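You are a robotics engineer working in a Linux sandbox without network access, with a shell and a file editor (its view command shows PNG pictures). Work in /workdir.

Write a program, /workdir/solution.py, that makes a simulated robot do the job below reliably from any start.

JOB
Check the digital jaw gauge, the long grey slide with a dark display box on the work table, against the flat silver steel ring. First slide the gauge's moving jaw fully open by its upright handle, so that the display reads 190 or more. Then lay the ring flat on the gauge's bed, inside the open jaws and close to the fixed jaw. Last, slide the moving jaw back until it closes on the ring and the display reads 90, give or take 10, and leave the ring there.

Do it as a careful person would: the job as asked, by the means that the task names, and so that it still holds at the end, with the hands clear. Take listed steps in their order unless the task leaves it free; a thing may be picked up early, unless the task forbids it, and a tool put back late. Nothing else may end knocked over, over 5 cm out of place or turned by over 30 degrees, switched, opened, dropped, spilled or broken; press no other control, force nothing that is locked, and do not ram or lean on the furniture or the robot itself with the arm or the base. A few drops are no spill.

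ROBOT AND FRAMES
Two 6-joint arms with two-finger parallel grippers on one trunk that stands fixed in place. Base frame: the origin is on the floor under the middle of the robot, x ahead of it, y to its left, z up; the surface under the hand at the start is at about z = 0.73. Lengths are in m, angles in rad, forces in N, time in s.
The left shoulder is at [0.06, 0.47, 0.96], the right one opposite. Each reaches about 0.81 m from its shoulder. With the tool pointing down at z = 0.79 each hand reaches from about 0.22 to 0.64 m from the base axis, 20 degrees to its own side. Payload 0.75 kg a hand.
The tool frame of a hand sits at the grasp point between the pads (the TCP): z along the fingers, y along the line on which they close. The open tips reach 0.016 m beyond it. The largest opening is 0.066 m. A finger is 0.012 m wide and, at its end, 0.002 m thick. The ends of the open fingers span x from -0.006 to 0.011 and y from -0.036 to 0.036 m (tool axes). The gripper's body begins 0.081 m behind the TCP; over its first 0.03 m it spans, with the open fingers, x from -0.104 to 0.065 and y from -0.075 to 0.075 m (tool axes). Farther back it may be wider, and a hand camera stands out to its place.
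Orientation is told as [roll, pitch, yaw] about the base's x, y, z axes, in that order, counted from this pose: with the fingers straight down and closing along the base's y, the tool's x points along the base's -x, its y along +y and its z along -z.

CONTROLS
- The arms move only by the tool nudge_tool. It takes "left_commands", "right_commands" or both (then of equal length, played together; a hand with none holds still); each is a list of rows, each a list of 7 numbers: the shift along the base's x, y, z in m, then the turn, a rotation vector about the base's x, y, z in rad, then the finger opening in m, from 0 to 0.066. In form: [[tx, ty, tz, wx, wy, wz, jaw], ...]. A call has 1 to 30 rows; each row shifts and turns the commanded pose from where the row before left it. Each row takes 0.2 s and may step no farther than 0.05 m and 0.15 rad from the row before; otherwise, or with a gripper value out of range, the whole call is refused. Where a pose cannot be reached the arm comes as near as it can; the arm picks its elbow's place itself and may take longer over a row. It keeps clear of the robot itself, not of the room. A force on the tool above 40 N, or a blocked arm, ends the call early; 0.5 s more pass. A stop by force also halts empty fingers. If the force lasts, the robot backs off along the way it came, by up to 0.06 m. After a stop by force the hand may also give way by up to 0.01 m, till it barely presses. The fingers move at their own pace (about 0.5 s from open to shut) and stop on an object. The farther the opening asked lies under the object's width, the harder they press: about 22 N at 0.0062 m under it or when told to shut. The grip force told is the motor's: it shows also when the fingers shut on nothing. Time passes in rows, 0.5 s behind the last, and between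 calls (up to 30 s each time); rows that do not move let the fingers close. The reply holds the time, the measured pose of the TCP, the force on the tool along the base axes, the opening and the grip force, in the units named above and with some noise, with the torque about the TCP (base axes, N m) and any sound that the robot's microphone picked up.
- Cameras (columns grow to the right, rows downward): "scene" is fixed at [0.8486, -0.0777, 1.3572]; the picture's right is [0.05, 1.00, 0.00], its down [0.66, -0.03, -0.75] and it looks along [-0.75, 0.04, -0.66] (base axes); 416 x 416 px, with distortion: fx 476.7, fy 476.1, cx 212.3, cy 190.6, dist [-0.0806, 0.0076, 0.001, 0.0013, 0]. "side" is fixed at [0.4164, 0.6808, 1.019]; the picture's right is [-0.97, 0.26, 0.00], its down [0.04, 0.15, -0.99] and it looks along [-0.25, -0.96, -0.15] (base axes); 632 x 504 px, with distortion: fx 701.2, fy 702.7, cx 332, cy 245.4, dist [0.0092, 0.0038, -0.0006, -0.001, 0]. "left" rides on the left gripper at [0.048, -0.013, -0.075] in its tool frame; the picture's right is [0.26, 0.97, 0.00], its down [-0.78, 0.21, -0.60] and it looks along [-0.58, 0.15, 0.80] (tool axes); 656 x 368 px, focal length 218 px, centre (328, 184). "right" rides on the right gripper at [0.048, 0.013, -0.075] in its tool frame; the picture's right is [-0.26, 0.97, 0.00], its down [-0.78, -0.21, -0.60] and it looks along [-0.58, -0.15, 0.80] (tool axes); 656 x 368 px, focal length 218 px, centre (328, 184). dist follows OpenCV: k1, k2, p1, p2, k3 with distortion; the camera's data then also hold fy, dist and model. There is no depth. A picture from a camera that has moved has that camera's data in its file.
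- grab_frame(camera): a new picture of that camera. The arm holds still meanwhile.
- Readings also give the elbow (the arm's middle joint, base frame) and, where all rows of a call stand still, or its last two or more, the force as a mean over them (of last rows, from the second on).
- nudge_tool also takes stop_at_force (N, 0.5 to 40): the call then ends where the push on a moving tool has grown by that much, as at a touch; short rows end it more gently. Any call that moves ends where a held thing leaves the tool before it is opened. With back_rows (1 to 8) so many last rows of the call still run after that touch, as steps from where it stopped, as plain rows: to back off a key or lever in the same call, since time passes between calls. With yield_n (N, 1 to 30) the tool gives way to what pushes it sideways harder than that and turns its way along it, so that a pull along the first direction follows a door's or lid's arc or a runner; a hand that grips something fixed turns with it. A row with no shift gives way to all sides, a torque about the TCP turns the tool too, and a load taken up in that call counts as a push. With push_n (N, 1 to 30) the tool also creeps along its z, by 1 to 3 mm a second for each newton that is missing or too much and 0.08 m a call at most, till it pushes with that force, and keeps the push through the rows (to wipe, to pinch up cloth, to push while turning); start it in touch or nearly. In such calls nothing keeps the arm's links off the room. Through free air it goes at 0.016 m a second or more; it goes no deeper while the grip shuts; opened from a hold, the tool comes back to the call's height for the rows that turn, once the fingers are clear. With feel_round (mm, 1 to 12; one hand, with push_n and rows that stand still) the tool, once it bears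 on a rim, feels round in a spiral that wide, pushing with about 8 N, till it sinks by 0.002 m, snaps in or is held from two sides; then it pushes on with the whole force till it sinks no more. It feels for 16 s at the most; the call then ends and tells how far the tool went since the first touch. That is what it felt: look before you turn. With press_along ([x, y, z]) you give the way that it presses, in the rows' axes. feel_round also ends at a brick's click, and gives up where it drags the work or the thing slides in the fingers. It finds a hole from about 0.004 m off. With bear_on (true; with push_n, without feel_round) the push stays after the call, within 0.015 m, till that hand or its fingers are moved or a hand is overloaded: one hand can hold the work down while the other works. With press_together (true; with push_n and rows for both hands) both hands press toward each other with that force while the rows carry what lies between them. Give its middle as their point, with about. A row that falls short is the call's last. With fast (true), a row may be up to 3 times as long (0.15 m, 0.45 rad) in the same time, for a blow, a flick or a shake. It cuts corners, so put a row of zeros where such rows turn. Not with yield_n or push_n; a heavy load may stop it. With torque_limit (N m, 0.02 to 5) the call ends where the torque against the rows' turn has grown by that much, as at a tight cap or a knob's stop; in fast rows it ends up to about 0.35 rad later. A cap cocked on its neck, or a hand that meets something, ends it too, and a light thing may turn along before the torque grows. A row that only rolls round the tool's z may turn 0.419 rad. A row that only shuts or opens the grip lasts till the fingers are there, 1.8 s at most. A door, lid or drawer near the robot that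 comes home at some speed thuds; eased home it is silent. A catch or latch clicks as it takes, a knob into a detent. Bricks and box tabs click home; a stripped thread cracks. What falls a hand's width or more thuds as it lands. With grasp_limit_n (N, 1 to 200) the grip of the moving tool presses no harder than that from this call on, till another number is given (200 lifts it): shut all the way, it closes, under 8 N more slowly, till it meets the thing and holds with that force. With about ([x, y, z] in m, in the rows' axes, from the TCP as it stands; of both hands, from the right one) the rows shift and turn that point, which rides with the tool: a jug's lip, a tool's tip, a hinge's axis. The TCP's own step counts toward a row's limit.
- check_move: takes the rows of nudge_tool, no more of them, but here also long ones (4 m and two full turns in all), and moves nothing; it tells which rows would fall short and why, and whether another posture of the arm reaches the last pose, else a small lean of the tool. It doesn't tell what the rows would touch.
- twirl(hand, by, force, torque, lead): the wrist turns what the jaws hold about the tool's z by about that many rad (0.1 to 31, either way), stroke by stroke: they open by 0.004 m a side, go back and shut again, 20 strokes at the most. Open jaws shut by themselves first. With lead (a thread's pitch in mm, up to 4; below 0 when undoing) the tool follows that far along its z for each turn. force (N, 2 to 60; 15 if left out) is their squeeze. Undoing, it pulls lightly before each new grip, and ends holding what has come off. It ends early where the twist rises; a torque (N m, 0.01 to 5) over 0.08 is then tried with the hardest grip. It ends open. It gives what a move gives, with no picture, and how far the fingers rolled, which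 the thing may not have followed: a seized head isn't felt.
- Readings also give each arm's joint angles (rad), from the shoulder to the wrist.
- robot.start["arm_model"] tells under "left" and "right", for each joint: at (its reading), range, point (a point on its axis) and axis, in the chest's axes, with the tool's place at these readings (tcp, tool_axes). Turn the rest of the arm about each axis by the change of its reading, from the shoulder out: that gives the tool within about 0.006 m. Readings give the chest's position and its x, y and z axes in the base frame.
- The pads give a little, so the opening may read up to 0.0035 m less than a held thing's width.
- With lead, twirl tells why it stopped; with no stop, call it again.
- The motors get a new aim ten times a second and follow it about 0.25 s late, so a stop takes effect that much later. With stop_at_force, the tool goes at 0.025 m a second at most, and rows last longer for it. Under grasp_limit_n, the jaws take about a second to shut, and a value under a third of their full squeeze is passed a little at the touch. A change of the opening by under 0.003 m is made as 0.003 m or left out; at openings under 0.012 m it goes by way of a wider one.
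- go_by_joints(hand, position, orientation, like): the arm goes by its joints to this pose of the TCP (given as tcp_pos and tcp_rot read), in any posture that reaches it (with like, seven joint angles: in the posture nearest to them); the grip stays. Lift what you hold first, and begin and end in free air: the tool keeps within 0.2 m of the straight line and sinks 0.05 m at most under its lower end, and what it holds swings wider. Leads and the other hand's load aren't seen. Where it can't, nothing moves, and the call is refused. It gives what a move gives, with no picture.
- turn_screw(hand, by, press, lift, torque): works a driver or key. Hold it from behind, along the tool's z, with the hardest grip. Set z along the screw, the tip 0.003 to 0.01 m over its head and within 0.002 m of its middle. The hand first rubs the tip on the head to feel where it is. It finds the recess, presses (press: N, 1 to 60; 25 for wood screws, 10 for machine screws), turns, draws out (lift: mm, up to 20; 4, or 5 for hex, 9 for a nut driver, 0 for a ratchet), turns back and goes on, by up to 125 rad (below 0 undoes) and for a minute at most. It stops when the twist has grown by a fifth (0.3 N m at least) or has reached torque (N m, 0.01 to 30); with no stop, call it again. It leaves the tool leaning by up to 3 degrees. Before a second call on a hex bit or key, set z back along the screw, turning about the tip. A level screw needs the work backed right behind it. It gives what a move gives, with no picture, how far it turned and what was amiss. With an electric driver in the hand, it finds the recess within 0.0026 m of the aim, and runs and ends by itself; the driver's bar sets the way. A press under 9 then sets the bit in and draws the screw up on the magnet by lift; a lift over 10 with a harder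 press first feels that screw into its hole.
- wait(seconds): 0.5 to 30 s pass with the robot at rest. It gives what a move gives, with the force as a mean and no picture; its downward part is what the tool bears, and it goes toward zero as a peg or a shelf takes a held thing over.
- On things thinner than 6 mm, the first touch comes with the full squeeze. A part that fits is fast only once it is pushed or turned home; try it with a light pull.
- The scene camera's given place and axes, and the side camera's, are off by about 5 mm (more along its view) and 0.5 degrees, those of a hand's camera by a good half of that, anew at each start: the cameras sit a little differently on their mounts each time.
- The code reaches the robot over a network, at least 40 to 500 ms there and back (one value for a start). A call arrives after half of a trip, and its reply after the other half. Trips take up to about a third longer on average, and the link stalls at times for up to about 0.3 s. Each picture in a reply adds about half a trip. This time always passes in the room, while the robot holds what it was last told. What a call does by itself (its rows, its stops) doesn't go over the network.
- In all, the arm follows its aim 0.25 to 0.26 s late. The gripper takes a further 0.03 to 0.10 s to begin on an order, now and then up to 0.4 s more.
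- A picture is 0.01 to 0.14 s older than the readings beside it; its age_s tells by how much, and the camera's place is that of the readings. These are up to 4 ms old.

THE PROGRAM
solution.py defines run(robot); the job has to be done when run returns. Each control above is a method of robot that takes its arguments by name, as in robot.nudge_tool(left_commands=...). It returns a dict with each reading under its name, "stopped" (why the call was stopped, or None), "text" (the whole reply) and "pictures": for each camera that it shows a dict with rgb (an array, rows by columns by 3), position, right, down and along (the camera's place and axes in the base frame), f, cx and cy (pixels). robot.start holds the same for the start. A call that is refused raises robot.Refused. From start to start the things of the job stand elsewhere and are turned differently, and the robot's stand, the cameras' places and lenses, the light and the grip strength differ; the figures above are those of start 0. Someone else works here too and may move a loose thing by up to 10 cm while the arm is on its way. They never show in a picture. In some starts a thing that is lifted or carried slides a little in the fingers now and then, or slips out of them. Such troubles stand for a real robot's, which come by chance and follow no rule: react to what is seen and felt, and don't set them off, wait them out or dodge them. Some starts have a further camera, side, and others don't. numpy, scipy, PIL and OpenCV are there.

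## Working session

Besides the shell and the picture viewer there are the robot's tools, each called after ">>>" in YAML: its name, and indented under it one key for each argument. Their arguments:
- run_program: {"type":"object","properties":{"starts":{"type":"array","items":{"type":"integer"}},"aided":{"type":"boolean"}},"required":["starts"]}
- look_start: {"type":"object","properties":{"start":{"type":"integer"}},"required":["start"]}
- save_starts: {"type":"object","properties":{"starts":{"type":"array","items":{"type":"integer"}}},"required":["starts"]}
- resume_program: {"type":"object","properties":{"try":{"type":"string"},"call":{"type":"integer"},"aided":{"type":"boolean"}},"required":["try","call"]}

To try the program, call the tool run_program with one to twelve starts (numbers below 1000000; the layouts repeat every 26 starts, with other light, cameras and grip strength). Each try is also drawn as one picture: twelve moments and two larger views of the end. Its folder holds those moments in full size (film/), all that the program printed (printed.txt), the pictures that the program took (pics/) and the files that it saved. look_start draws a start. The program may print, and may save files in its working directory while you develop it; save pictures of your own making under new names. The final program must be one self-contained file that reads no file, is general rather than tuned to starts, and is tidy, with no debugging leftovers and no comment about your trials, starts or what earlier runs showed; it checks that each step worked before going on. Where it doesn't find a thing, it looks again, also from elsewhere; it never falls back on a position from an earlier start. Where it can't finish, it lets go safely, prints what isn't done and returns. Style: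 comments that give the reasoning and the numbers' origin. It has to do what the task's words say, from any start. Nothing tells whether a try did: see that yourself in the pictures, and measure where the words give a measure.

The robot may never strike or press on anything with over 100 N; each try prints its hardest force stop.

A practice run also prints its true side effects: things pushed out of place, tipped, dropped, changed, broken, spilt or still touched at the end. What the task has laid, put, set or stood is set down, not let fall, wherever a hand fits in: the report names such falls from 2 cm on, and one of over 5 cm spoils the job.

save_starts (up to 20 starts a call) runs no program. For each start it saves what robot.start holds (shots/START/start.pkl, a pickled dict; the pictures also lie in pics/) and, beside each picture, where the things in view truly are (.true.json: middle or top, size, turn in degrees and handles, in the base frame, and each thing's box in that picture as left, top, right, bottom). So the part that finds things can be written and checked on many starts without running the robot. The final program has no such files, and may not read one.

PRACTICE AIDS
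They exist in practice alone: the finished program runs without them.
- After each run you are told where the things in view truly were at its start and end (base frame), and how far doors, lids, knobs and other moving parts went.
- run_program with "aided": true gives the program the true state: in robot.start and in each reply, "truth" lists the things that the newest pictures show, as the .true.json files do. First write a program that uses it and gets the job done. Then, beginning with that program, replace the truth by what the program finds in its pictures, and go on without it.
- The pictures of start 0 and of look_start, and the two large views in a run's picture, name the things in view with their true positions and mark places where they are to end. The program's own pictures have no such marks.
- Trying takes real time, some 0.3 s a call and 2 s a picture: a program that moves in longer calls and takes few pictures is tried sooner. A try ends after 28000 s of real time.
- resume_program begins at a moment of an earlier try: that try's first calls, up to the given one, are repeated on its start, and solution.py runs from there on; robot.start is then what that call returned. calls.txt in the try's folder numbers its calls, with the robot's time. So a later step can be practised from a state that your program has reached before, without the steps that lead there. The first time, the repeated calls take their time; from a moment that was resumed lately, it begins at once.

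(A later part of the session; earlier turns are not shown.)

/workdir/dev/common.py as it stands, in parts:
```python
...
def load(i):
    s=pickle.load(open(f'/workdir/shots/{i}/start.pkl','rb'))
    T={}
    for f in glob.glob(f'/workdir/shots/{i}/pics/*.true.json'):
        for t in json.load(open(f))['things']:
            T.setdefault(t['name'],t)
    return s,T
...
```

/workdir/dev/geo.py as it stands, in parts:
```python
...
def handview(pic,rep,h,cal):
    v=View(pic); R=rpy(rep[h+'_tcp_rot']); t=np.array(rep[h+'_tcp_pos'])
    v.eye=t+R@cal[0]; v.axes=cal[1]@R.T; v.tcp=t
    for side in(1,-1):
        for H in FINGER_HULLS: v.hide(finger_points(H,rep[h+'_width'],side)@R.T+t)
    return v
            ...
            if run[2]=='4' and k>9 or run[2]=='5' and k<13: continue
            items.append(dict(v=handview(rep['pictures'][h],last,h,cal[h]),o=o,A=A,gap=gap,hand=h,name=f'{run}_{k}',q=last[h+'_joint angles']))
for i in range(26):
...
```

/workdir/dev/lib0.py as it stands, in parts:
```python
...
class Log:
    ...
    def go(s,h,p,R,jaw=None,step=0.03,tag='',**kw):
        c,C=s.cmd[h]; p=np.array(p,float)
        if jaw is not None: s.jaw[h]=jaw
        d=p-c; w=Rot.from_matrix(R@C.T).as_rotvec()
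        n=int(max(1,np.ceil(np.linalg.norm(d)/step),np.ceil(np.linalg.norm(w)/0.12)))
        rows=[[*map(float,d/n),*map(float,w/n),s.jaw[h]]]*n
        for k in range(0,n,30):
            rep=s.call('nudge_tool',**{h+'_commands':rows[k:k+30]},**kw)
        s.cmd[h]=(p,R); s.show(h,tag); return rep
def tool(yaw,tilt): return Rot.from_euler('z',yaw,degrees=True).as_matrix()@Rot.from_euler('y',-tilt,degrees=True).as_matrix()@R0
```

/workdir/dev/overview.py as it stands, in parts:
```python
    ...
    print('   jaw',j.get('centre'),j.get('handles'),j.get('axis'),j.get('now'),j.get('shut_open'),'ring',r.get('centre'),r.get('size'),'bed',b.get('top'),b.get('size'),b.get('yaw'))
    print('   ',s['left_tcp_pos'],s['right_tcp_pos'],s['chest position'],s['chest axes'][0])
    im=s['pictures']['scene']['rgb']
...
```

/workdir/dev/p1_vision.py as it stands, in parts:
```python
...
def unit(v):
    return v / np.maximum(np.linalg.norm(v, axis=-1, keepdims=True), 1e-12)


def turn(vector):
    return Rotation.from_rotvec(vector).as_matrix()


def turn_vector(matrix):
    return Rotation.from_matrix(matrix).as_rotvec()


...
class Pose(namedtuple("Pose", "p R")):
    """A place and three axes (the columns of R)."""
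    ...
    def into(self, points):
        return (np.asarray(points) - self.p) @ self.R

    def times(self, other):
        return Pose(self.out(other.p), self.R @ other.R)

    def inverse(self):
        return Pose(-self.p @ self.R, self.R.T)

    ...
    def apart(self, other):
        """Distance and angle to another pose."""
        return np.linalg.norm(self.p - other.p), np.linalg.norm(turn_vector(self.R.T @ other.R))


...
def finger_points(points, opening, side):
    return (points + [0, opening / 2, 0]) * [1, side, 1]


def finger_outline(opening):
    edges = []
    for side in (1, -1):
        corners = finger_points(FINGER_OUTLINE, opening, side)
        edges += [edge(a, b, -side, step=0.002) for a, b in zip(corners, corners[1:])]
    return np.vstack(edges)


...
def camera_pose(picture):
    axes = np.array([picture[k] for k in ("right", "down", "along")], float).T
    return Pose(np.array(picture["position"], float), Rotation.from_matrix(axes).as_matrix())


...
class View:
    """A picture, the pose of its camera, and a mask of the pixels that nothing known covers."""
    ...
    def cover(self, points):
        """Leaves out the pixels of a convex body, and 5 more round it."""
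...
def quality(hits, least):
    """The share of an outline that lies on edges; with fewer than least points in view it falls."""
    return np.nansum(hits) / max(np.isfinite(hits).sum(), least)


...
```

View /workdir/dev/a.png

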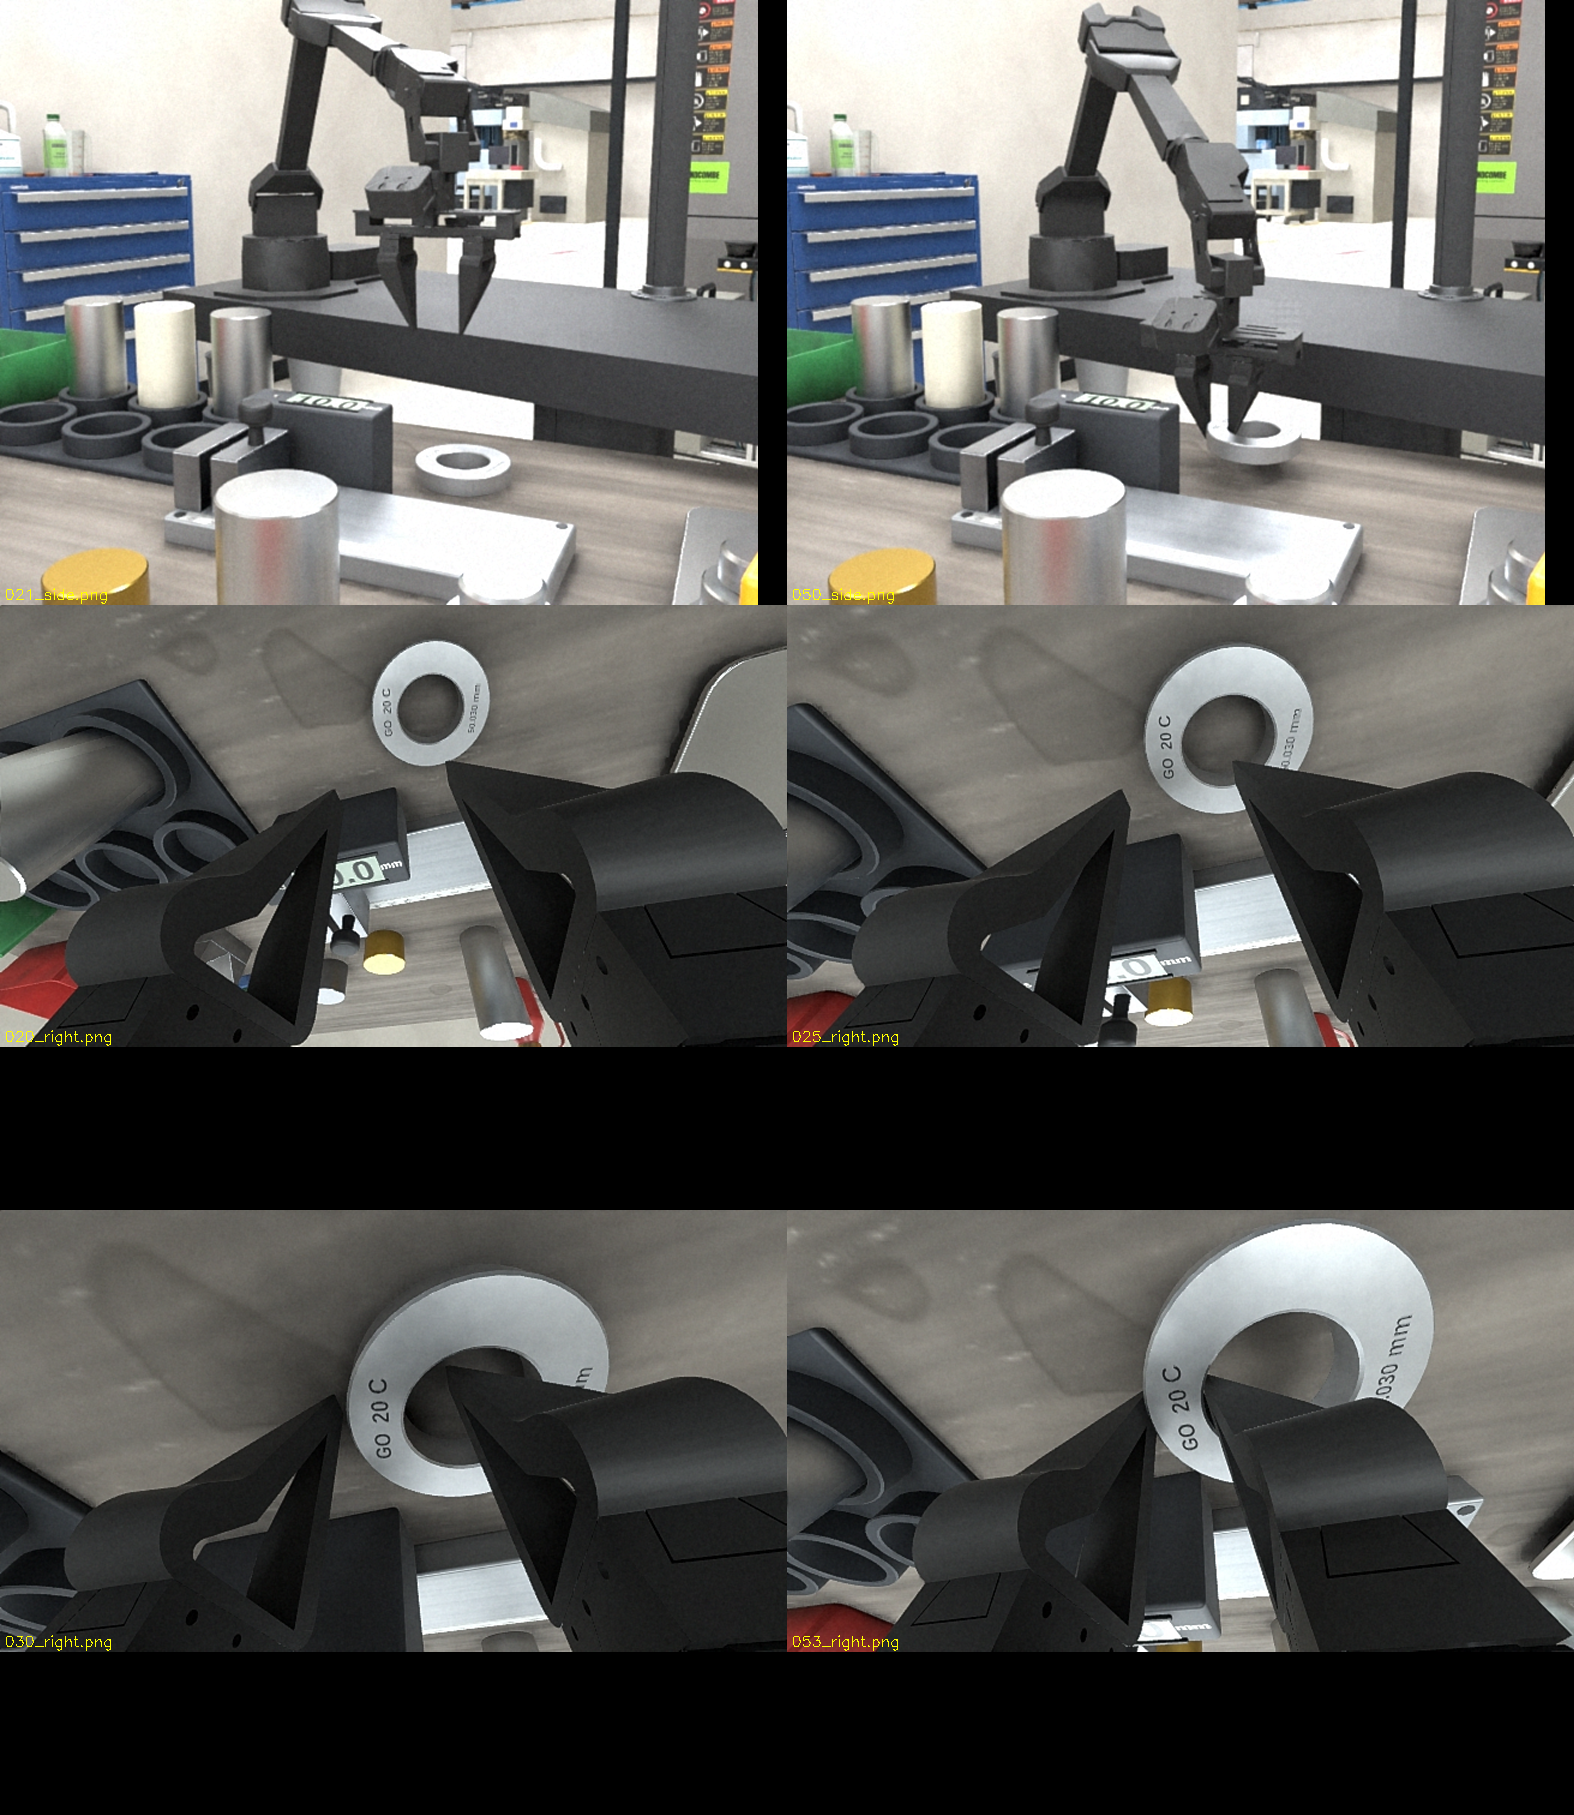

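```bash
cd /workdir; python3 dev/t3.py | cut -c1-170 | tail -48; python3 - <<'E'
import pickle, numpy as np
s=pickle.load(open('shots/0/start.pkl','rb'))
for k,v in s['arm_model']['left'].items(): print(k,v)
print({k:v for k,v in s['pictures']['left'].items() if k!='rgb'})
E
```

```text
4.4 fkerr [-0.1 -0.1 -0.1] dq [ 262  -69  112 -324 -559  -18] lag [  5 -29  12 -18  -9  15] tau [ 0.48  0.37 -4.44 -0.27 -2.9   0.05]
5.9 fkerr [-0.4  0.5 -0.2] dq [  34   13  321 -239 -329  312] lag [  4  18   1 -10  -1  10] tau [ 0.03 -3.06 -2.75 -0.24 -0.48  0.09]
7.1 fkerr [-0.2  0.1 -0.3] dq [-27 145 -49 -66 -84  52] lag [ -2  20 -19  -7   4   7] tau [-0.47 -0.22  3.56  0.38  2.04  0.07]
8.0 fkerr [-0.2  0.1  0. ] dq [ 1  5 -7 -3  4  5] lag [ -4  15 -12  -4   0   2] tau [-0.79 -0.97  3.04  0.27  2.    0.07]
9.5 fkerr [-0.2  0.1 -0.2] dq [-32 144 -78 -66 -69  49] lag [  0  22 -31   7  12  -6] tau [-0.34 -1.05  2.88  0.33  1.78  0.1 ]
11.4 fkerr [0.1 0.5 0.4] dq [ 0  2 -5 11 -1 -9] lag [  0  20 -26  -3  14   3] tau [-0.05 -0.24  3.77  0.33  1.36 -0.03]
12.7 fkerr [-0.  -0.3 -0.3] dq [ 36  31 -60  24  43   1] lag [  1  19 -24 -14  10  13] tau [-0.37 -0.32  5.25  0.43  2.24 -0.06]
14.2 fkerr [-0.1 -0.   0.6] dq [ 52  51 -98  26  63   8] lag [  0  17 -21 -16   8  14] tau [ 0.25 -0.66  5.07  0.54  2.46 -0.02]
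16.0 fkerr [0.2 0.3 0.4] dq [  77   93 -179   33  108   13] lag [ -1  20 -28  -2  10  -3] tau [-0.39 -0.92  4.53  0.44  2.76 -0.01]
17.7 fkerr [ 1.  -0.3  0.2] dq [  68  120 -235   50  129  -19] lag [ -3  19 -26  -2   8  -8] tau [-0.69 -0.39  5.1   0.55  3.67  0.08]
19.3 fkerr [-0.5  0.2 -0.1] dq [  36   92 -179   34   84  -29] lag [ -3  18 -25  -5  17  -5] tau [-0.15 -1.13  4.25  0.49  3.7   0.06]
20.5 fkerr [-0.3  0.2  0.8] dq [ 11  35 -69  10  37  -8] lag [ -3  18 -26  -3  14  -8] tau [-0.38 -0.07  4.99  0.62  3.99  0.04]
21.6 fkerr [0.  0.1 0.6] dq [  5  22 -47   1  48  -5] lag [  3  34 -56   8   5 -16] tau [ 2.01 -5.84 -6.31 -0.52 -3.14  0.08]
22.7 fkerr [0.1 0.1 0. ] dq [-11 -36  74  -6 -52   5] lag [ 0  0 -3 -5 16  6] tau [ 2.41 -3.28 -6.77 -0.36 -4.47  0.11]
23.7 fkerr [0.1 0.1 0.7] dq [-2 -1  7  3 -2  0] lag [  2   2 -10  -8  18   7] tau [ 2.15 -0.71 -3.05 -0.08 -2.44 -0.05]
25.1 fkerr [-0.   0.2  0.4] dq [  55 -208  196  -13   49   46] lag [  3 -18  -2  -7  16   6] tau [ 0.76  0.72 -4.59 -0.35 -4.05  0.07]
3.6 fkerr [ 0.2 -0.1 -0.3] dq [  50  170 -138    2  -42 -170] lag [  8  14 -14  -3   0   1] tau [-0.13  1.48  4.9  -0.08  3.05  0.04]
5.1 fkerr [-0.4 -0.   0.2] dq [ -76  162    8    0 -175  -84] lag [ 1 11 -8 -3  1  2] tau [ 0.18 -1.55 -0.49  0.04  0.59  0.03]
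6.4 fkerr [-0.2 -0.2  0.4] dq [  70  228 -313  -53   27   82] lag [  6  12 -25  -7  10   5] tau [-0.49  2.36  5.92  0.02  4.16  0.  ]
7.9 fkerr [-0.   0.2  0.2] dq [-182  -47  219   53  -76 -193] lag [  0 -31 -16  -3  14  -1] tau [-0.35 -0.63 -5.72 -0.18 -4.25  0.01]
10.3 fkerr [-0.1  0.3 -0. ] dq [ -106  -267   291    18   -23 -1100] lag [  5 -33  10 -21 -10   4] tau [ 0.11  0.   -4.61  0.21 -3.63  0.04]
11.6 fkerr [ 0.1 -0.5  0.5] dq [  79  257 -344  -63  127 -250] lag [ 11   1   0 -25 -17   5] tau [-0.69  2.15  5.51 -0.03  3.46  0.05]
14.7 fkerr [ 0.1 -0.2 -0.5] dq [  25   15 -186  176  347 1355] lag [  5 -16 -27  -2  19   5] tau [-0.24  2.01  1.05 -0.31 -0.44  0.01]
16.4 fkerr [ 0.1 -0.2  0.2] dq [ 274 -103  334 -128 -452  261] lag [  5 -27 -10  -5   8  10] tau [-0.11 -0.11 -5.32  0.   -4.02 -0.01]
18.0 fkerr [0.2 0.1 0.1] dq [   2   86   95    0 -222    4] lag [ 3 12 -5 -5  4  6] tau [-0.27 -3.06 -2.35  0.05 -0.32  0.06]
18.7 fkerr [0.4 0.1 0.2] dq [ 1 10  0 -8 -2  7] lag [  5  14 -10  -1  11   4] tau [-0.41 -3.06 -2.29 -0.08 -0.24 -0.  ]
19.6 fkerr [-0.4  0.   0.1] dq [ 5  1  2 -1  1  5] lag [  2  15 -17   3  16  -3] tau [-0.39 -2.36 -1.71 -0.15 -0.19 -0.05]
21.6 fkerr [-0.   0.1 -0.3] dq [   1  105   23    0 -129    1] lag [  1  25 -31   3  19  -4] tau [-0.28 -2.23 -0.94 -0.15  0.34 -0.07]
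22.3 fkerr [ 0.1 -0.1  0.7] dq [ -2  11 -13  10  10  -8] lag [  0  24 -35  -3  16  -4] tau [ 0.34 -0.47  4.9   0.03  3.56  0.02]
23.5 fkerr [0.2 0.1 0.3] dq [-4  1 -3 -5  5 -5] lag [  4  22 -32   3  11   1] tau [-0.16 -0.63  4.53 -0.14  3.56  0.03]
25.1 fkerr [-0.7 -0.3 -0.4] dq [ 1  1 -2  0 15  0] lag [  3  -3 -29   3  19   1] tau [-0.19  3.3   3.85 -0.21  1.4  -0.03]
26.7 fkerr [-0.4  0.5 -0.2] dq [ 3 -1  1 -1 18  6] lag [  0 -26 -30   4  25  -5] tau [-0.19  3.3  -0.76 -0.2  -2.06 -0.05]
28.3 fkerr [-0.4  0.4 -0.1] dq [-1 -3 -1  2 31 -2] lag [  0 -46 -31   2  18  -3] tau [-0.44  6.81  1.51 -0.25 -1.56  0.03]
29.8 fkerr [-0.1  0.2  0. ] dq [  0 -22  -4   0  27  -2] lag [  0 -46 -31   2  17  -1] tau [ 0.17  7.31  3.29 -0.03 -0.49  0.01]
31.4 fkerr [-0.   0.4  0. ] dq [  0 -23  -2   0  25   0] lag [  0 -45 -35   2  19  -1] tau [ 0.4   7.81  3.25  0.1  -0.76  0.05]
33.0 fkerr [-0.3 -0.1 -0.3] dq [  0 -18  -8   0  26   0] lag [  0 -47 -33   2  20  -1] tau [-0.36  6.68  2.42 -0.28 -1.01  0.01]
40.6 fkerr [0.4 0.1 0.1] dq [  46   98 -278   -1  135   47] lag [  2   7 -44   3  22   1] tau [-0.    5.64  8.6  -0.16  4.76 -0.04]
42.3 fkerr [-0.1 -0.3 -0.3] dq [ -43  -97  261    1 -123  -43] lag [ -3 -47 -17   2   8  -4] tau [ 0.09  3.27 -4.44 -0.05 -4.33  0.06]
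43.9 fkerr [-0.1 -0.1 -0.1] dq [ -1  -3  10   0 -27  -1] lag [ -2 -24 -20   2   8  -3] tau [ 0.17  2.35 -2.28 -0.06 -2.3   0.02]
45.5 fkerr [0.  0.4 0.2] dq [  0  -1  10   0 -29  -1] lag [ -2  -2 -24   2  10  -2] tau [ 0.43  0.61 -1.39  0.06 -0.91  0.02]
47.1 fkerr [0.1 0.  0. ] dq [  0  11   7   0 -28   1] lag [ -2   9 -27   2  12  -3] tau [-0.   -0.54 -0.95 -0.11 -0.15  0.01]
48.6 fkerr [-0.6  0.9  0.6] dq [ -1  30   0   0 -23  -3] lag [ -1   2 -26   2  10  -1] tau [ 0.41  2.49  3.73 -0.01  2.16 -0.  ]
50.2 fkerr [-0.1  0.3  0.6] dq [  0  19   1   0 -27   0] lag [  0   7 -26   3  13   0] tau [-0.03  0.37  0.55 -0.13  0.62  0.  ]
51.8 fkerr [-0.1  0.1 -0.1] dq [  0  12   0   0 -17   0] lag [ -1  20 -28   3   7  -1] tau [ 0.1  -2.62  0.98 -0.03  2.11  0.02]
53.4 fkerr [0.  0.  0.3] dq [ 0  2 -4  0 -7  0] lag [ -1  43 -27   3  -9  -1] tau [-0.5  -6.79  3.   -0.2   5.26  0.02]
55.4 fkerr [ 0.1 -0.2 -0.1] dq [ 2 -2  3  2 -8  1] lag [ -3  45 -30   1  -1  -2] tau [ 0.58 -0.94 -1.46  0.22 -0.64  0.02]
57.8 fkerr [ 0.3 -0.1  0.4] dq [ -2 -82  -8  -1 137  -4] lag [ -1 -26 -33   1  27   2] tau [ 0.01  3.62  1.75 -0.01 -0.35 -0.  ]
at [0.90652, 0.29932, 0.0, 1.30987, 0.00209, 1.54671, 0.9046]
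range [[-3.05433, 3.05433], [-1.81514, 1.22173], [0.0, 0.0], [0.03491, 3.10669], [-3.05433, 3.05433], [-1.8326, 2.19911], [-3.05433, 3.05433]]
point [[0.06, 0.47, -0.048], [0.06, 0.47, 0.0], [0.06, 0.47, 0.0], [0.1496, 0.3555, 0.2691], [0.2728, 0.1982, 0.2614], [0.3344, 0.1195, 0.2576], [0.3333, 0.1205, 0.1528]]
axis [[0.0, 0.0, -1.0], [0.7874, 0.6164, 0.0], [0.0, 0.0, 0.0], [0.7874, 0.6164, 0.0], [-0.616, 0.7868, 0.0384], [0.7874, 0.6165, -0.0021], [0.0105, -0.0099, 0.9999]]
slides [False, False, False, False, False, False, False]
tcp [0.3324, 0.1215, 0.0579]
tool_axes [[-1.0, 0.001, 0.0097], [0.0011, 1.0, 0.0099], [-0.0097, 0.0099, -0.9999]]
{'position': array([0.2848, 0.1076, 1.0931]), 'right': array([-0.2546,  0.967 ,  0.0124]), 'down': array([0.7824, 0.1984, 0.5904]), 'along': array([ 0.5684,  0.16  , -0.8071]), 'f': 217.7, 'cx': 328.0, 'cy': 184.0, 'age_s': 0.039}
```

```bash
cd /workdir; cat > dev/p2_arm.py <<'E'


# ---------------------------------------------------------------------------------- arms

FULLY_OPEN = 0.066
HAND_DOWN = np.diag([-1.0, 1.0, -1.0])  # the tool's axes at roll, pitch and yaw 0
TCP = np.zeros(3)

# A joint comes to rest short of its aim: by DROOP under the arm's own weight, by FRICTION against
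# the way it last turned, and by GIVE for each N m of load. Measured as aim less reading, from the
# shoulder to the wrist; each arm refines the first two as it moves.
DROOP = np.array([0, -4, -18, 0, 8, 0]) / 1000
FRICTION = np.array([3, 22, 11, 5, 7, 4]) / 1000
GIVE = np.array([0, 1 / 180, 1 / 150, 0, 0, 0])


class Setback(Exception):
    """A step did not work out."""


def bearing(v):
    return np.arctan2(v[..., 1], v[..., 0])


def hand_axes(yaw, lean):
    """Tool axes with the fingers leaning out of the vertical, about the line on which they close."""
    return Rotation.from_euler("yz", np.stack([-lean, yaw], -1)).as_matrix() @ HAND_DOWN


def difference(a, b):
    """The shift and the turn that take pose b to pose a."""
    return np.concatenate([a.p - b.p, turn_vector(a.R @ b.R.swapaxes(-1, -2))], -1)


class Arm:
    """One arm. Its poses are true ones: the readings plus joint offsets found with its camera."""

    def __init__(self, robot, name):
        self.robot, self.name = robot, name
        start, model = robot.start, robot.start["arm_model"][name]
        chest = Pose(np.array(start["chest position"]), turn(turn_vector(np.array(start["chest axes"]).T)))
        self.joints = [j for j, (low, high) in enumerate(model["range"]) if high > low]
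        self.at, self.limits, axes, points = (np.array(model[key])[self.joints]
                                              for key in ("at", "range", "axis", "point"))
        self.axes, self.points = unit(axes @ chest.R.T), chest.out(points)
        self.tool = chest.times(Pose(np.array(model["tcp"]), turn(turn_vector(np.array(model["tool_axes"]).T))))
        self.offsets, self.angles_when_seen = np.zeros(6), None
        self.droop, self.friction, self.way = DROOP, FRICTION, np.zeros(6)
        self.opening, self.load = FULLY_OPEN, 0.0
        self.read(start)
        self.aim = self.forward(self.angles)[0]

        # The camera sits some mm off its given place; the outline of the fingers tells where.
        picture = start["pictures"][name]
        self.given_mount = self.mount = self.aim.inverse().times(camera_pose(picture))
        found = fit(View(picture, self.mount), finger_outline(self.width), self.mount.p,
                    np.array([0.003, 0.003, 0.004, 0.007, 0.007, 0.007, 0]))
        if quality(found.hits, 40) > 0.45:
            self.mount = found.motion.inverse().times(self.mount)

    def forward(self, angles):
        """The tool's pose at these joint angles (one set or rows of them), and its Jacobian."""
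        R, t, axes, points = np.broadcast_to(np.eye(3), angles.shape[:-1] + (3, 3)), 0, [], []
        for axis, point, change in zip(self.axes, self.points, (angles - self.at).T):
            axes.append(R @ axis)
            points.append(R @ point + t)
            R = R @ turn(np.multiply.outer(change, axis))
            t = points[-1] - R @ point
        p = R @ self.tool.p + t
        rates = [np.concatenate([np.cross(axis, p - point), axis], -1) for axis, point in zip(axes, points)]
        return Pose(p, R @ self.tool.R), np.stack(rates, -1)

    def solve(self, pose, angles=None):
        """Joint angles for a pose (or rows of them) by Newton's method, and whether they reach it."""
        if angles is None:
            # Begin at the model's posture, swung round to face the pose and rolled to its yaw.
            swing = bearing(pose.p - self.points[0]) - bearing(self.tool.p - self.points[0])
            roll = bearing(pose.R[..., 1]) - bearing(self.tool.R[:, 1]) - swing
            angles = self.at + self.axes[:, 2] * np.stack([swing, *[0 * swing] * 4, roll], -1)
        for _ in range(25):
            now, rates = self.forward(angles)
            miss = difference(pose, now)
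            if np.abs(miss).max() < 1e-6:
                break
            back = rates.swapaxes(-1, -2)
            step = np.linalg.solve(back @ rates + 1e-5 * np.eye(6), back @ miss[..., None])[..., 0]
            angles = angles + step / np.maximum(1, np.abs(step).max(-1, keepdims=True) / 0.3)
        return (angles + np.pi) % (2 * np.pi) - np.pi, np.abs(miss).max(-1) < 1e-4

    def strain(self, poses):
        """What it costs to take these poses: about 1 where it gets awkward, endless out of reach.

        Near a straight elbow or wrist, joint friction reads as forces that trip the robot's stop.
        """
        angles, reached = self.solve(poses)
        angles = angles - self.offsets
        room = np.minimum(angles - self.limits[:, 0], self.limits[:, 1] - angles).min(-1)
        cost = (np.exp((0.7 - angles[..., 2]) / 0.15) + np.exp((0.45 - angles[..., 4]) / 0.15)
                + np.exp((0.2 - room) / 0.08) + 0.2 * angles[..., 3] ** 2)
        return np.where(reached, cost, np.inf)

    @property
    def pose(self):
        return self.forward(self.angles + self.offsets)[0]

    def read(self, reply):
        axes = Rotation.from_euler("xyz", reply[self.name + "_tcp_rot"]).as_matrix() @ HAND_DOWN
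        self.angles = self.solve(Pose(np.array(reply[self.name + "_tcp_pos"]), axes),
                                 np.array(reply[self.name + "_joint angles"])[self.joints])[0]
        self.width = reply[self.name + "_width"]

    def send(self, rows):
        for first in range(0, len(rows), 30):
            commands = [[*map(float, row), self.opening] for row in rows[first:first + 30]]
            reply = self.robot.nudge_tool(**{self.name + "_commands": commands})
            self.read(reply)
            if reply["stopped"]:
                # After a stop the robot aims at where the hand is.
                self.aim, self.way = self.forward(self.angles)[0], np.zeros(6)
                raise Setback(reply["stopped"])

    def set_opening(self, opening):
        self.opening = opening
        self.send(np.zeros((2, 6)))

    def follow(self, path, learn):
        """Takes the joints through rows of readings, aiming past them by what they will fall short."""
        sag = GIVE * self.load * self.forward(path)[1][:, 2]
        at, way, rows = self.angles, self.way, []
        for angles, extra in zip(path, sag):
            turns = np.abs(angles - at) > 0.001
            at, way = np.where(turns, angles, at), np.where(turns, np.sign(angles - at), way)
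            aim = self.forward(angles + self.droop + way * self.friction + extra)[0]
            row, self.aim = difference(aim, self.aim), aim
            parts = 1 + int(max(np.linalg.norm(row[:3]) / 0.048, np.linalg.norm(row[3:]) / 0.145))
            rows += parts * [row / parts]
        reversed_, self.way = way * self.way < 0, way
        self.send(rows + [np.zeros(6)])
        short = path[-1] - self.angles
        dbg("   follow", self.name, len(rows), "way", way.astype(int), "short", mm(short), "fric", mm(self.friction), "droop", mm(self.droop), "err", mm(difference(self.forward(path[-1])[0], self.forward(self.angles)[0])), learn)  # DBG
        if learn:
            # Where a joint has turned about, half of what it fell short is put down to friction.
            short = np.clip(short, -0.02, 0.02)
            friction = np.clip(self.friction + reversed_ * way * short / 2, 0.5 * FRICTION, 2 * FRICTION)
            self.droop, self.friction = self.droop + short - way * (friction - self.friction), friction

    def go(self, goal, step, within=0.008, about=TCP, touching=False):
        """Takes the tool's point about along a straight line, by step a row, to within so much of goal.

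        A hand that is touching something is not corrected, as that would only press harder.
        """
        start, first = self.pose, self.angles + self.offsets
        last, reached = self.solve(goal)
        if not reached:
            raise Setback(f"the {self.name} arm cannot reach")
        # The hand turns the way that the wrist's range allows, which may be the long way round.
        spin = (last - first)[[0, 5]] @ self.axes[[0, 5], 2] * UP
        rest = turn_vector(turn(-spin) @ goal.R @ start.R.T)
        shift = goal.out(about) - start.out(about)
        count = 1 + int(max(np.linalg.norm(shift), np.linalg.norm(spin + rest) / 5) / step)
        share = np.arange(1, count + 1)[:, None] / count
        axes = turn(share * spin) @ turn(share * rest) @ start.R
        path = self.solve(Pose(start.out(about) + share * shift - axes @ about, axes), first + share * (last - first))[0]
        self.follow(path - self.offsets, not touching)
        for _ in range(0 if touching else 3):
            distance, angle = self.pose.apart(goal)
            if max(distance, angle / 10) < within:
                break
            self.follow(path[-1:] - self.offsets, True)

    def look(self):
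        """A new picture from the hand, with the fingers left out."""
        picture = self.robot.grab_frame(camera=self.name)["pictures"][self.name]
        self.angles = self.solve(camera_pose(picture).times(self.given_mount.inverse()), self.angles)[0]
        pose = self.pose
        view = View(picture, pose.times(self.mount))
        for body in FINGER_BODIES:
            for side in (1, -1):
                view.cover(pose.out(finger_points(body, self.width, side)))
        return view

    def doubt(self):
        """How far the pose may be off, as a share of what the task gives: it grows with each move."""
        if self.angles_when_seen is None:
            return 1.0
        return min(1.0, 0.3 + np.abs(self.angles - self.angles_when_seen).max())

    def correct(self, camera):
        """Takes up where the hand's camera has been seen to be."""
        true = camera.times(self.mount.inverse())
        weights = np.array([1, 1, 1, 0.2, 0.2, 0.2])
        for _ in range(3):
            pose, rates = self.forward(self.angles + self.offsets)
            rates = weights[:, None] * rates
            # Damped, lest a small error in a nearly straight arm be taken for a large offset.
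            self.offsets = self.offsets + np.linalg.solve(
                rates.T @ rates + 0.03 ** 2 * np.eye(6), rates.T @ (weights * difference(true, pose)))
        self.angles_when_seen = self.angles
E
cat > dev/p3_plan.py <<'E'


# ---------------------------------------------------------------------------------- grips

SLAB = (-0.5, 0.177, -1, 1, 0.773, 0.833)  # the plate under the arms, base frame; it overhangs the table
# Other work stands round the gauge, up to 0.135 m tall. Only its own strip of the table is clear.
SURROUNDINGS = ((-1, -0.07, -1, 1, -1, 0.113), (0.36, 1, -1, 1, -1, 0.113), (-1, 1, -1, -0.16, -1, 0.113))
SAFE_HEIGHT = 0.93  # of the TCP: 0.05 m between the fingertips and all that
PAD = np.array([0.003, 0.0, 0.007])  # tool frame: the middle of the part of the pads that grips the ring
RING_OPENING = 0.045  # leaves 12 mm on each side of the ring's wall
UNWORKABLE = 25.0  # the cost of a grip that sinks some 15 mm into a thing


def hand_points(opening):
    """Points all over the fingers and the front of the gripper's body, at most 0.02 m apart."""
    blade = FINGER_BODIES[0]
    finger = np.vstack([np.unique((blade[:, None] + blade).reshape(-1, 3) / 2, axis=0), FINGER_BODIES[1]])
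    x, y = np.meshgrid(np.linspace(-0.104, 0.065, 10), np.linspace(-0.075, 0.075, 9))
    body = np.stack([x.ravel(), y.ravel(), np.full(x.size, -0.081)], -1)
    return np.vstack([finger_points(finger, opening, 1), finger_points(finger, opening, -1), body])


def crowding(poses, opening, gauge, gap, knob):
    """What it costs that the hand comes near things: 3 for a touch, 0.4 for 16 mm of air."""
    def cost(points, box):
        low, high = np.reshape(box, (3, 2)).T
        beyond = np.maximum(low - points, points - high)
        distance = np.linalg.norm(np.maximum(beyond, 0), axis=-1) + np.minimum(beyond.max(-1), 0)
        return 3 * np.exp(-distance.min(-1) / 0.008)

    points = poses.p[:, None] + hand_points(opening) @ poses.R.swapaxes(-1, -2)
    local = gauge.into(points)
    by_jaw = local - np.multiply.outer(gap, [1, 0, 0])[..., None, :]
    # The fingertips may come down on the bed, so its top is taken 10 mm lower.
    fixed = (BED[:5] + (-0.01,), FIXED_JAW, DISPLAY_BOX) + SURROUNDINGS
    handle = (KNOB_U - KNOB_RADIUS, KNOB_U + KNOB_RADIUS, -KNOB_RADIUS, KNOB_RADIUS, 0, KNOB_Z[1])
    return (cost(points, SLAB) + sum(cost(local, box) for box in fixed) + cost(by_jaw, MOVING_JAW)
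            + (cost(by_jaw, handle) if knob else 0))


def backed(pose, by):
    """The pose drawn back along the fingers; what they point at stays in the camera's view."""
    return Pose(pose.p - np.asarray(by)[..., None] * pose.R[..., 2], pose.R)


def aloft(pose):
    """The pose drawn back to the safe height."""
    return backed(pose, np.maximum(0, pose.p[..., 2] - SAFE_HEIGHT) * 0
                  + np.maximum(0, SAFE_HEIGHT - pose.p[..., 2]) / -pose.R[..., 2, 2])


def knob_grip(gauge, gap, axes):
    knob = gauge.out(np.multiply.outer(gap, [1, 0, 0]) + [KNOB_U, 0, np.mean(KNOB_Z)])
    return Pose(knob - PAD[0] * axes[..., 0], axes)


def ring_grip(ring, axes, side):
    """One finger in the bore and one outside, with the ring towards side (+1 or -1) of the tool's y.

    The ring is wider than the hand opens. It hangs by the lever that the pads have on its wall,
    so the tips go down to 0.5 mm above its underside.
    """
    p = -side * (RING_OUTER + RING_INNER) / 2 * axes[..., 1] - axes @ PAD
    p[..., 2] = 0.0005 - RING_HEIGHT - (axes[..., 2, :] @ FINGER_OUTLINE[1:3].T).min(-1)
    return Pose(ring.out(p), ring.R @ axes)


def plan_stroke(arms, gauge, gap, goal):
    """The arm and the tool's axes for sliding the jaw, and the gap to which that grip can take it.

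    The ends of the slide may lie at the edge of reach, so the fingers lean outwards,
    and where that is not enough, the other hand takes over on the way.
    """
    yaw, lean = (a.ravel() for a in np.meshgrid(np.radians(range(-100, 101, 10)), np.radians(range(0, 51, 5))))
    gaps = np.linspace(gap, goal, 7)
    axes, all_gaps = np.repeat(hand_axes(yaw, lean), len(gaps), 0), np.tile(gaps, len(yaw))
    grips = knob_grip(gauge, all_gaps, axes)
    shared = (crowding(grips, FULLY_OPEN, gauge, all_gaps, False) + (np.repeat(lean, len(gaps)) / 0.7) ** 2
              + 0.3 * (axes[:, :, 0] @ gauge.R[:, 0]) ** 2)  # pads that face along the slide need no friction
    costs = np.concatenate([shared + arm.strain(grips) + 0.2 * arm.strain(aloft(grips)) for arm in arms])
    costs = costs.reshape(-1, len(gaps))
    up_to = np.maximum.accumulate(costs, 1)
    onwards = np.maximum.accumulate(costs[:, ::-1], 1)[:, ::-1].min(0) + 0.5
    totals = np.maximum(up_to.min(0) + 0.5, onwards) + 0.01 * up_to.min(0)
    totals[[0, -1]] = np.inf, up_to[:, -1].min()
    end = totals.argmin()
    if totals[end] > UNWORKABLE:
        raise Setback("the handle is out of reach")
    best = up_to[:, end].argmin()
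    dbg("stroke", arms[best // len(yaw)].name, "yaw %.0f lean %.0f" % (np.degrees(yaw[best % len(yaw)]), np.degrees(lean[best % len(yaw)])), "to %.3f" % gaps[end], costs[best].round(1), totals.round(1))  # DBG
    return arms[best // len(yaw)], axes[best % len(yaw) * len(gaps)], gaps[end]


Carry = namedtuple("Carry", "cost arm side pick place")  # pick and place: the tool's axes in the ring's frame


def plan_carry(arms, gauge, gap, ring, goal):
    """The best way to take the ring from where it lies to goal.

    It is round, so the hand may turn it on the way; only the lean of the fingers has to stay.
    """
    leans = np.radians(range(-25, 26, 5))
    yaw, lean = (a.ravel() for a in np.meshgrid(np.radians(range(0, 360, 10)), leans))
    axes, plans = hand_axes(yaw, lean), []
    for side in (1, -1):
        grips = [ring_grip(at, axes, side) for at in (ring, goal)]
        near = [sum(crowding(backed(grip, by), RING_OPENING, gauge, gap, True) for by in (0, 0.03)) for grip in grips]
        for arm in arms:
            pick, place = ((cost + arm.strain(grip) + 0.2 * arm.strain(aloft(grip))).reshape(len(leans), -1)
                           for cost, grip in zip(near, grips))
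            for i, by_lean in enumerate(axes.reshape(len(leans), -1, 3, 3)):
                roll = arm.solve(grips[0])[0][:, 5], arm.solve(grips[1])[0][:, 5] if False else None
                costs = pick[i][:, None] + place[i] + (leans[i] / 0.35) ** 2 + 0.1 * turning
                a, b = np.unravel_index(costs.argmin(), costs.shape)
                plans.append(Carry(costs[a, b], arm, side, by_lean[a], by_lean[b]))
    return min(plans, key=lambda plan: plan.cost)
E
```

```text
(no output)
```

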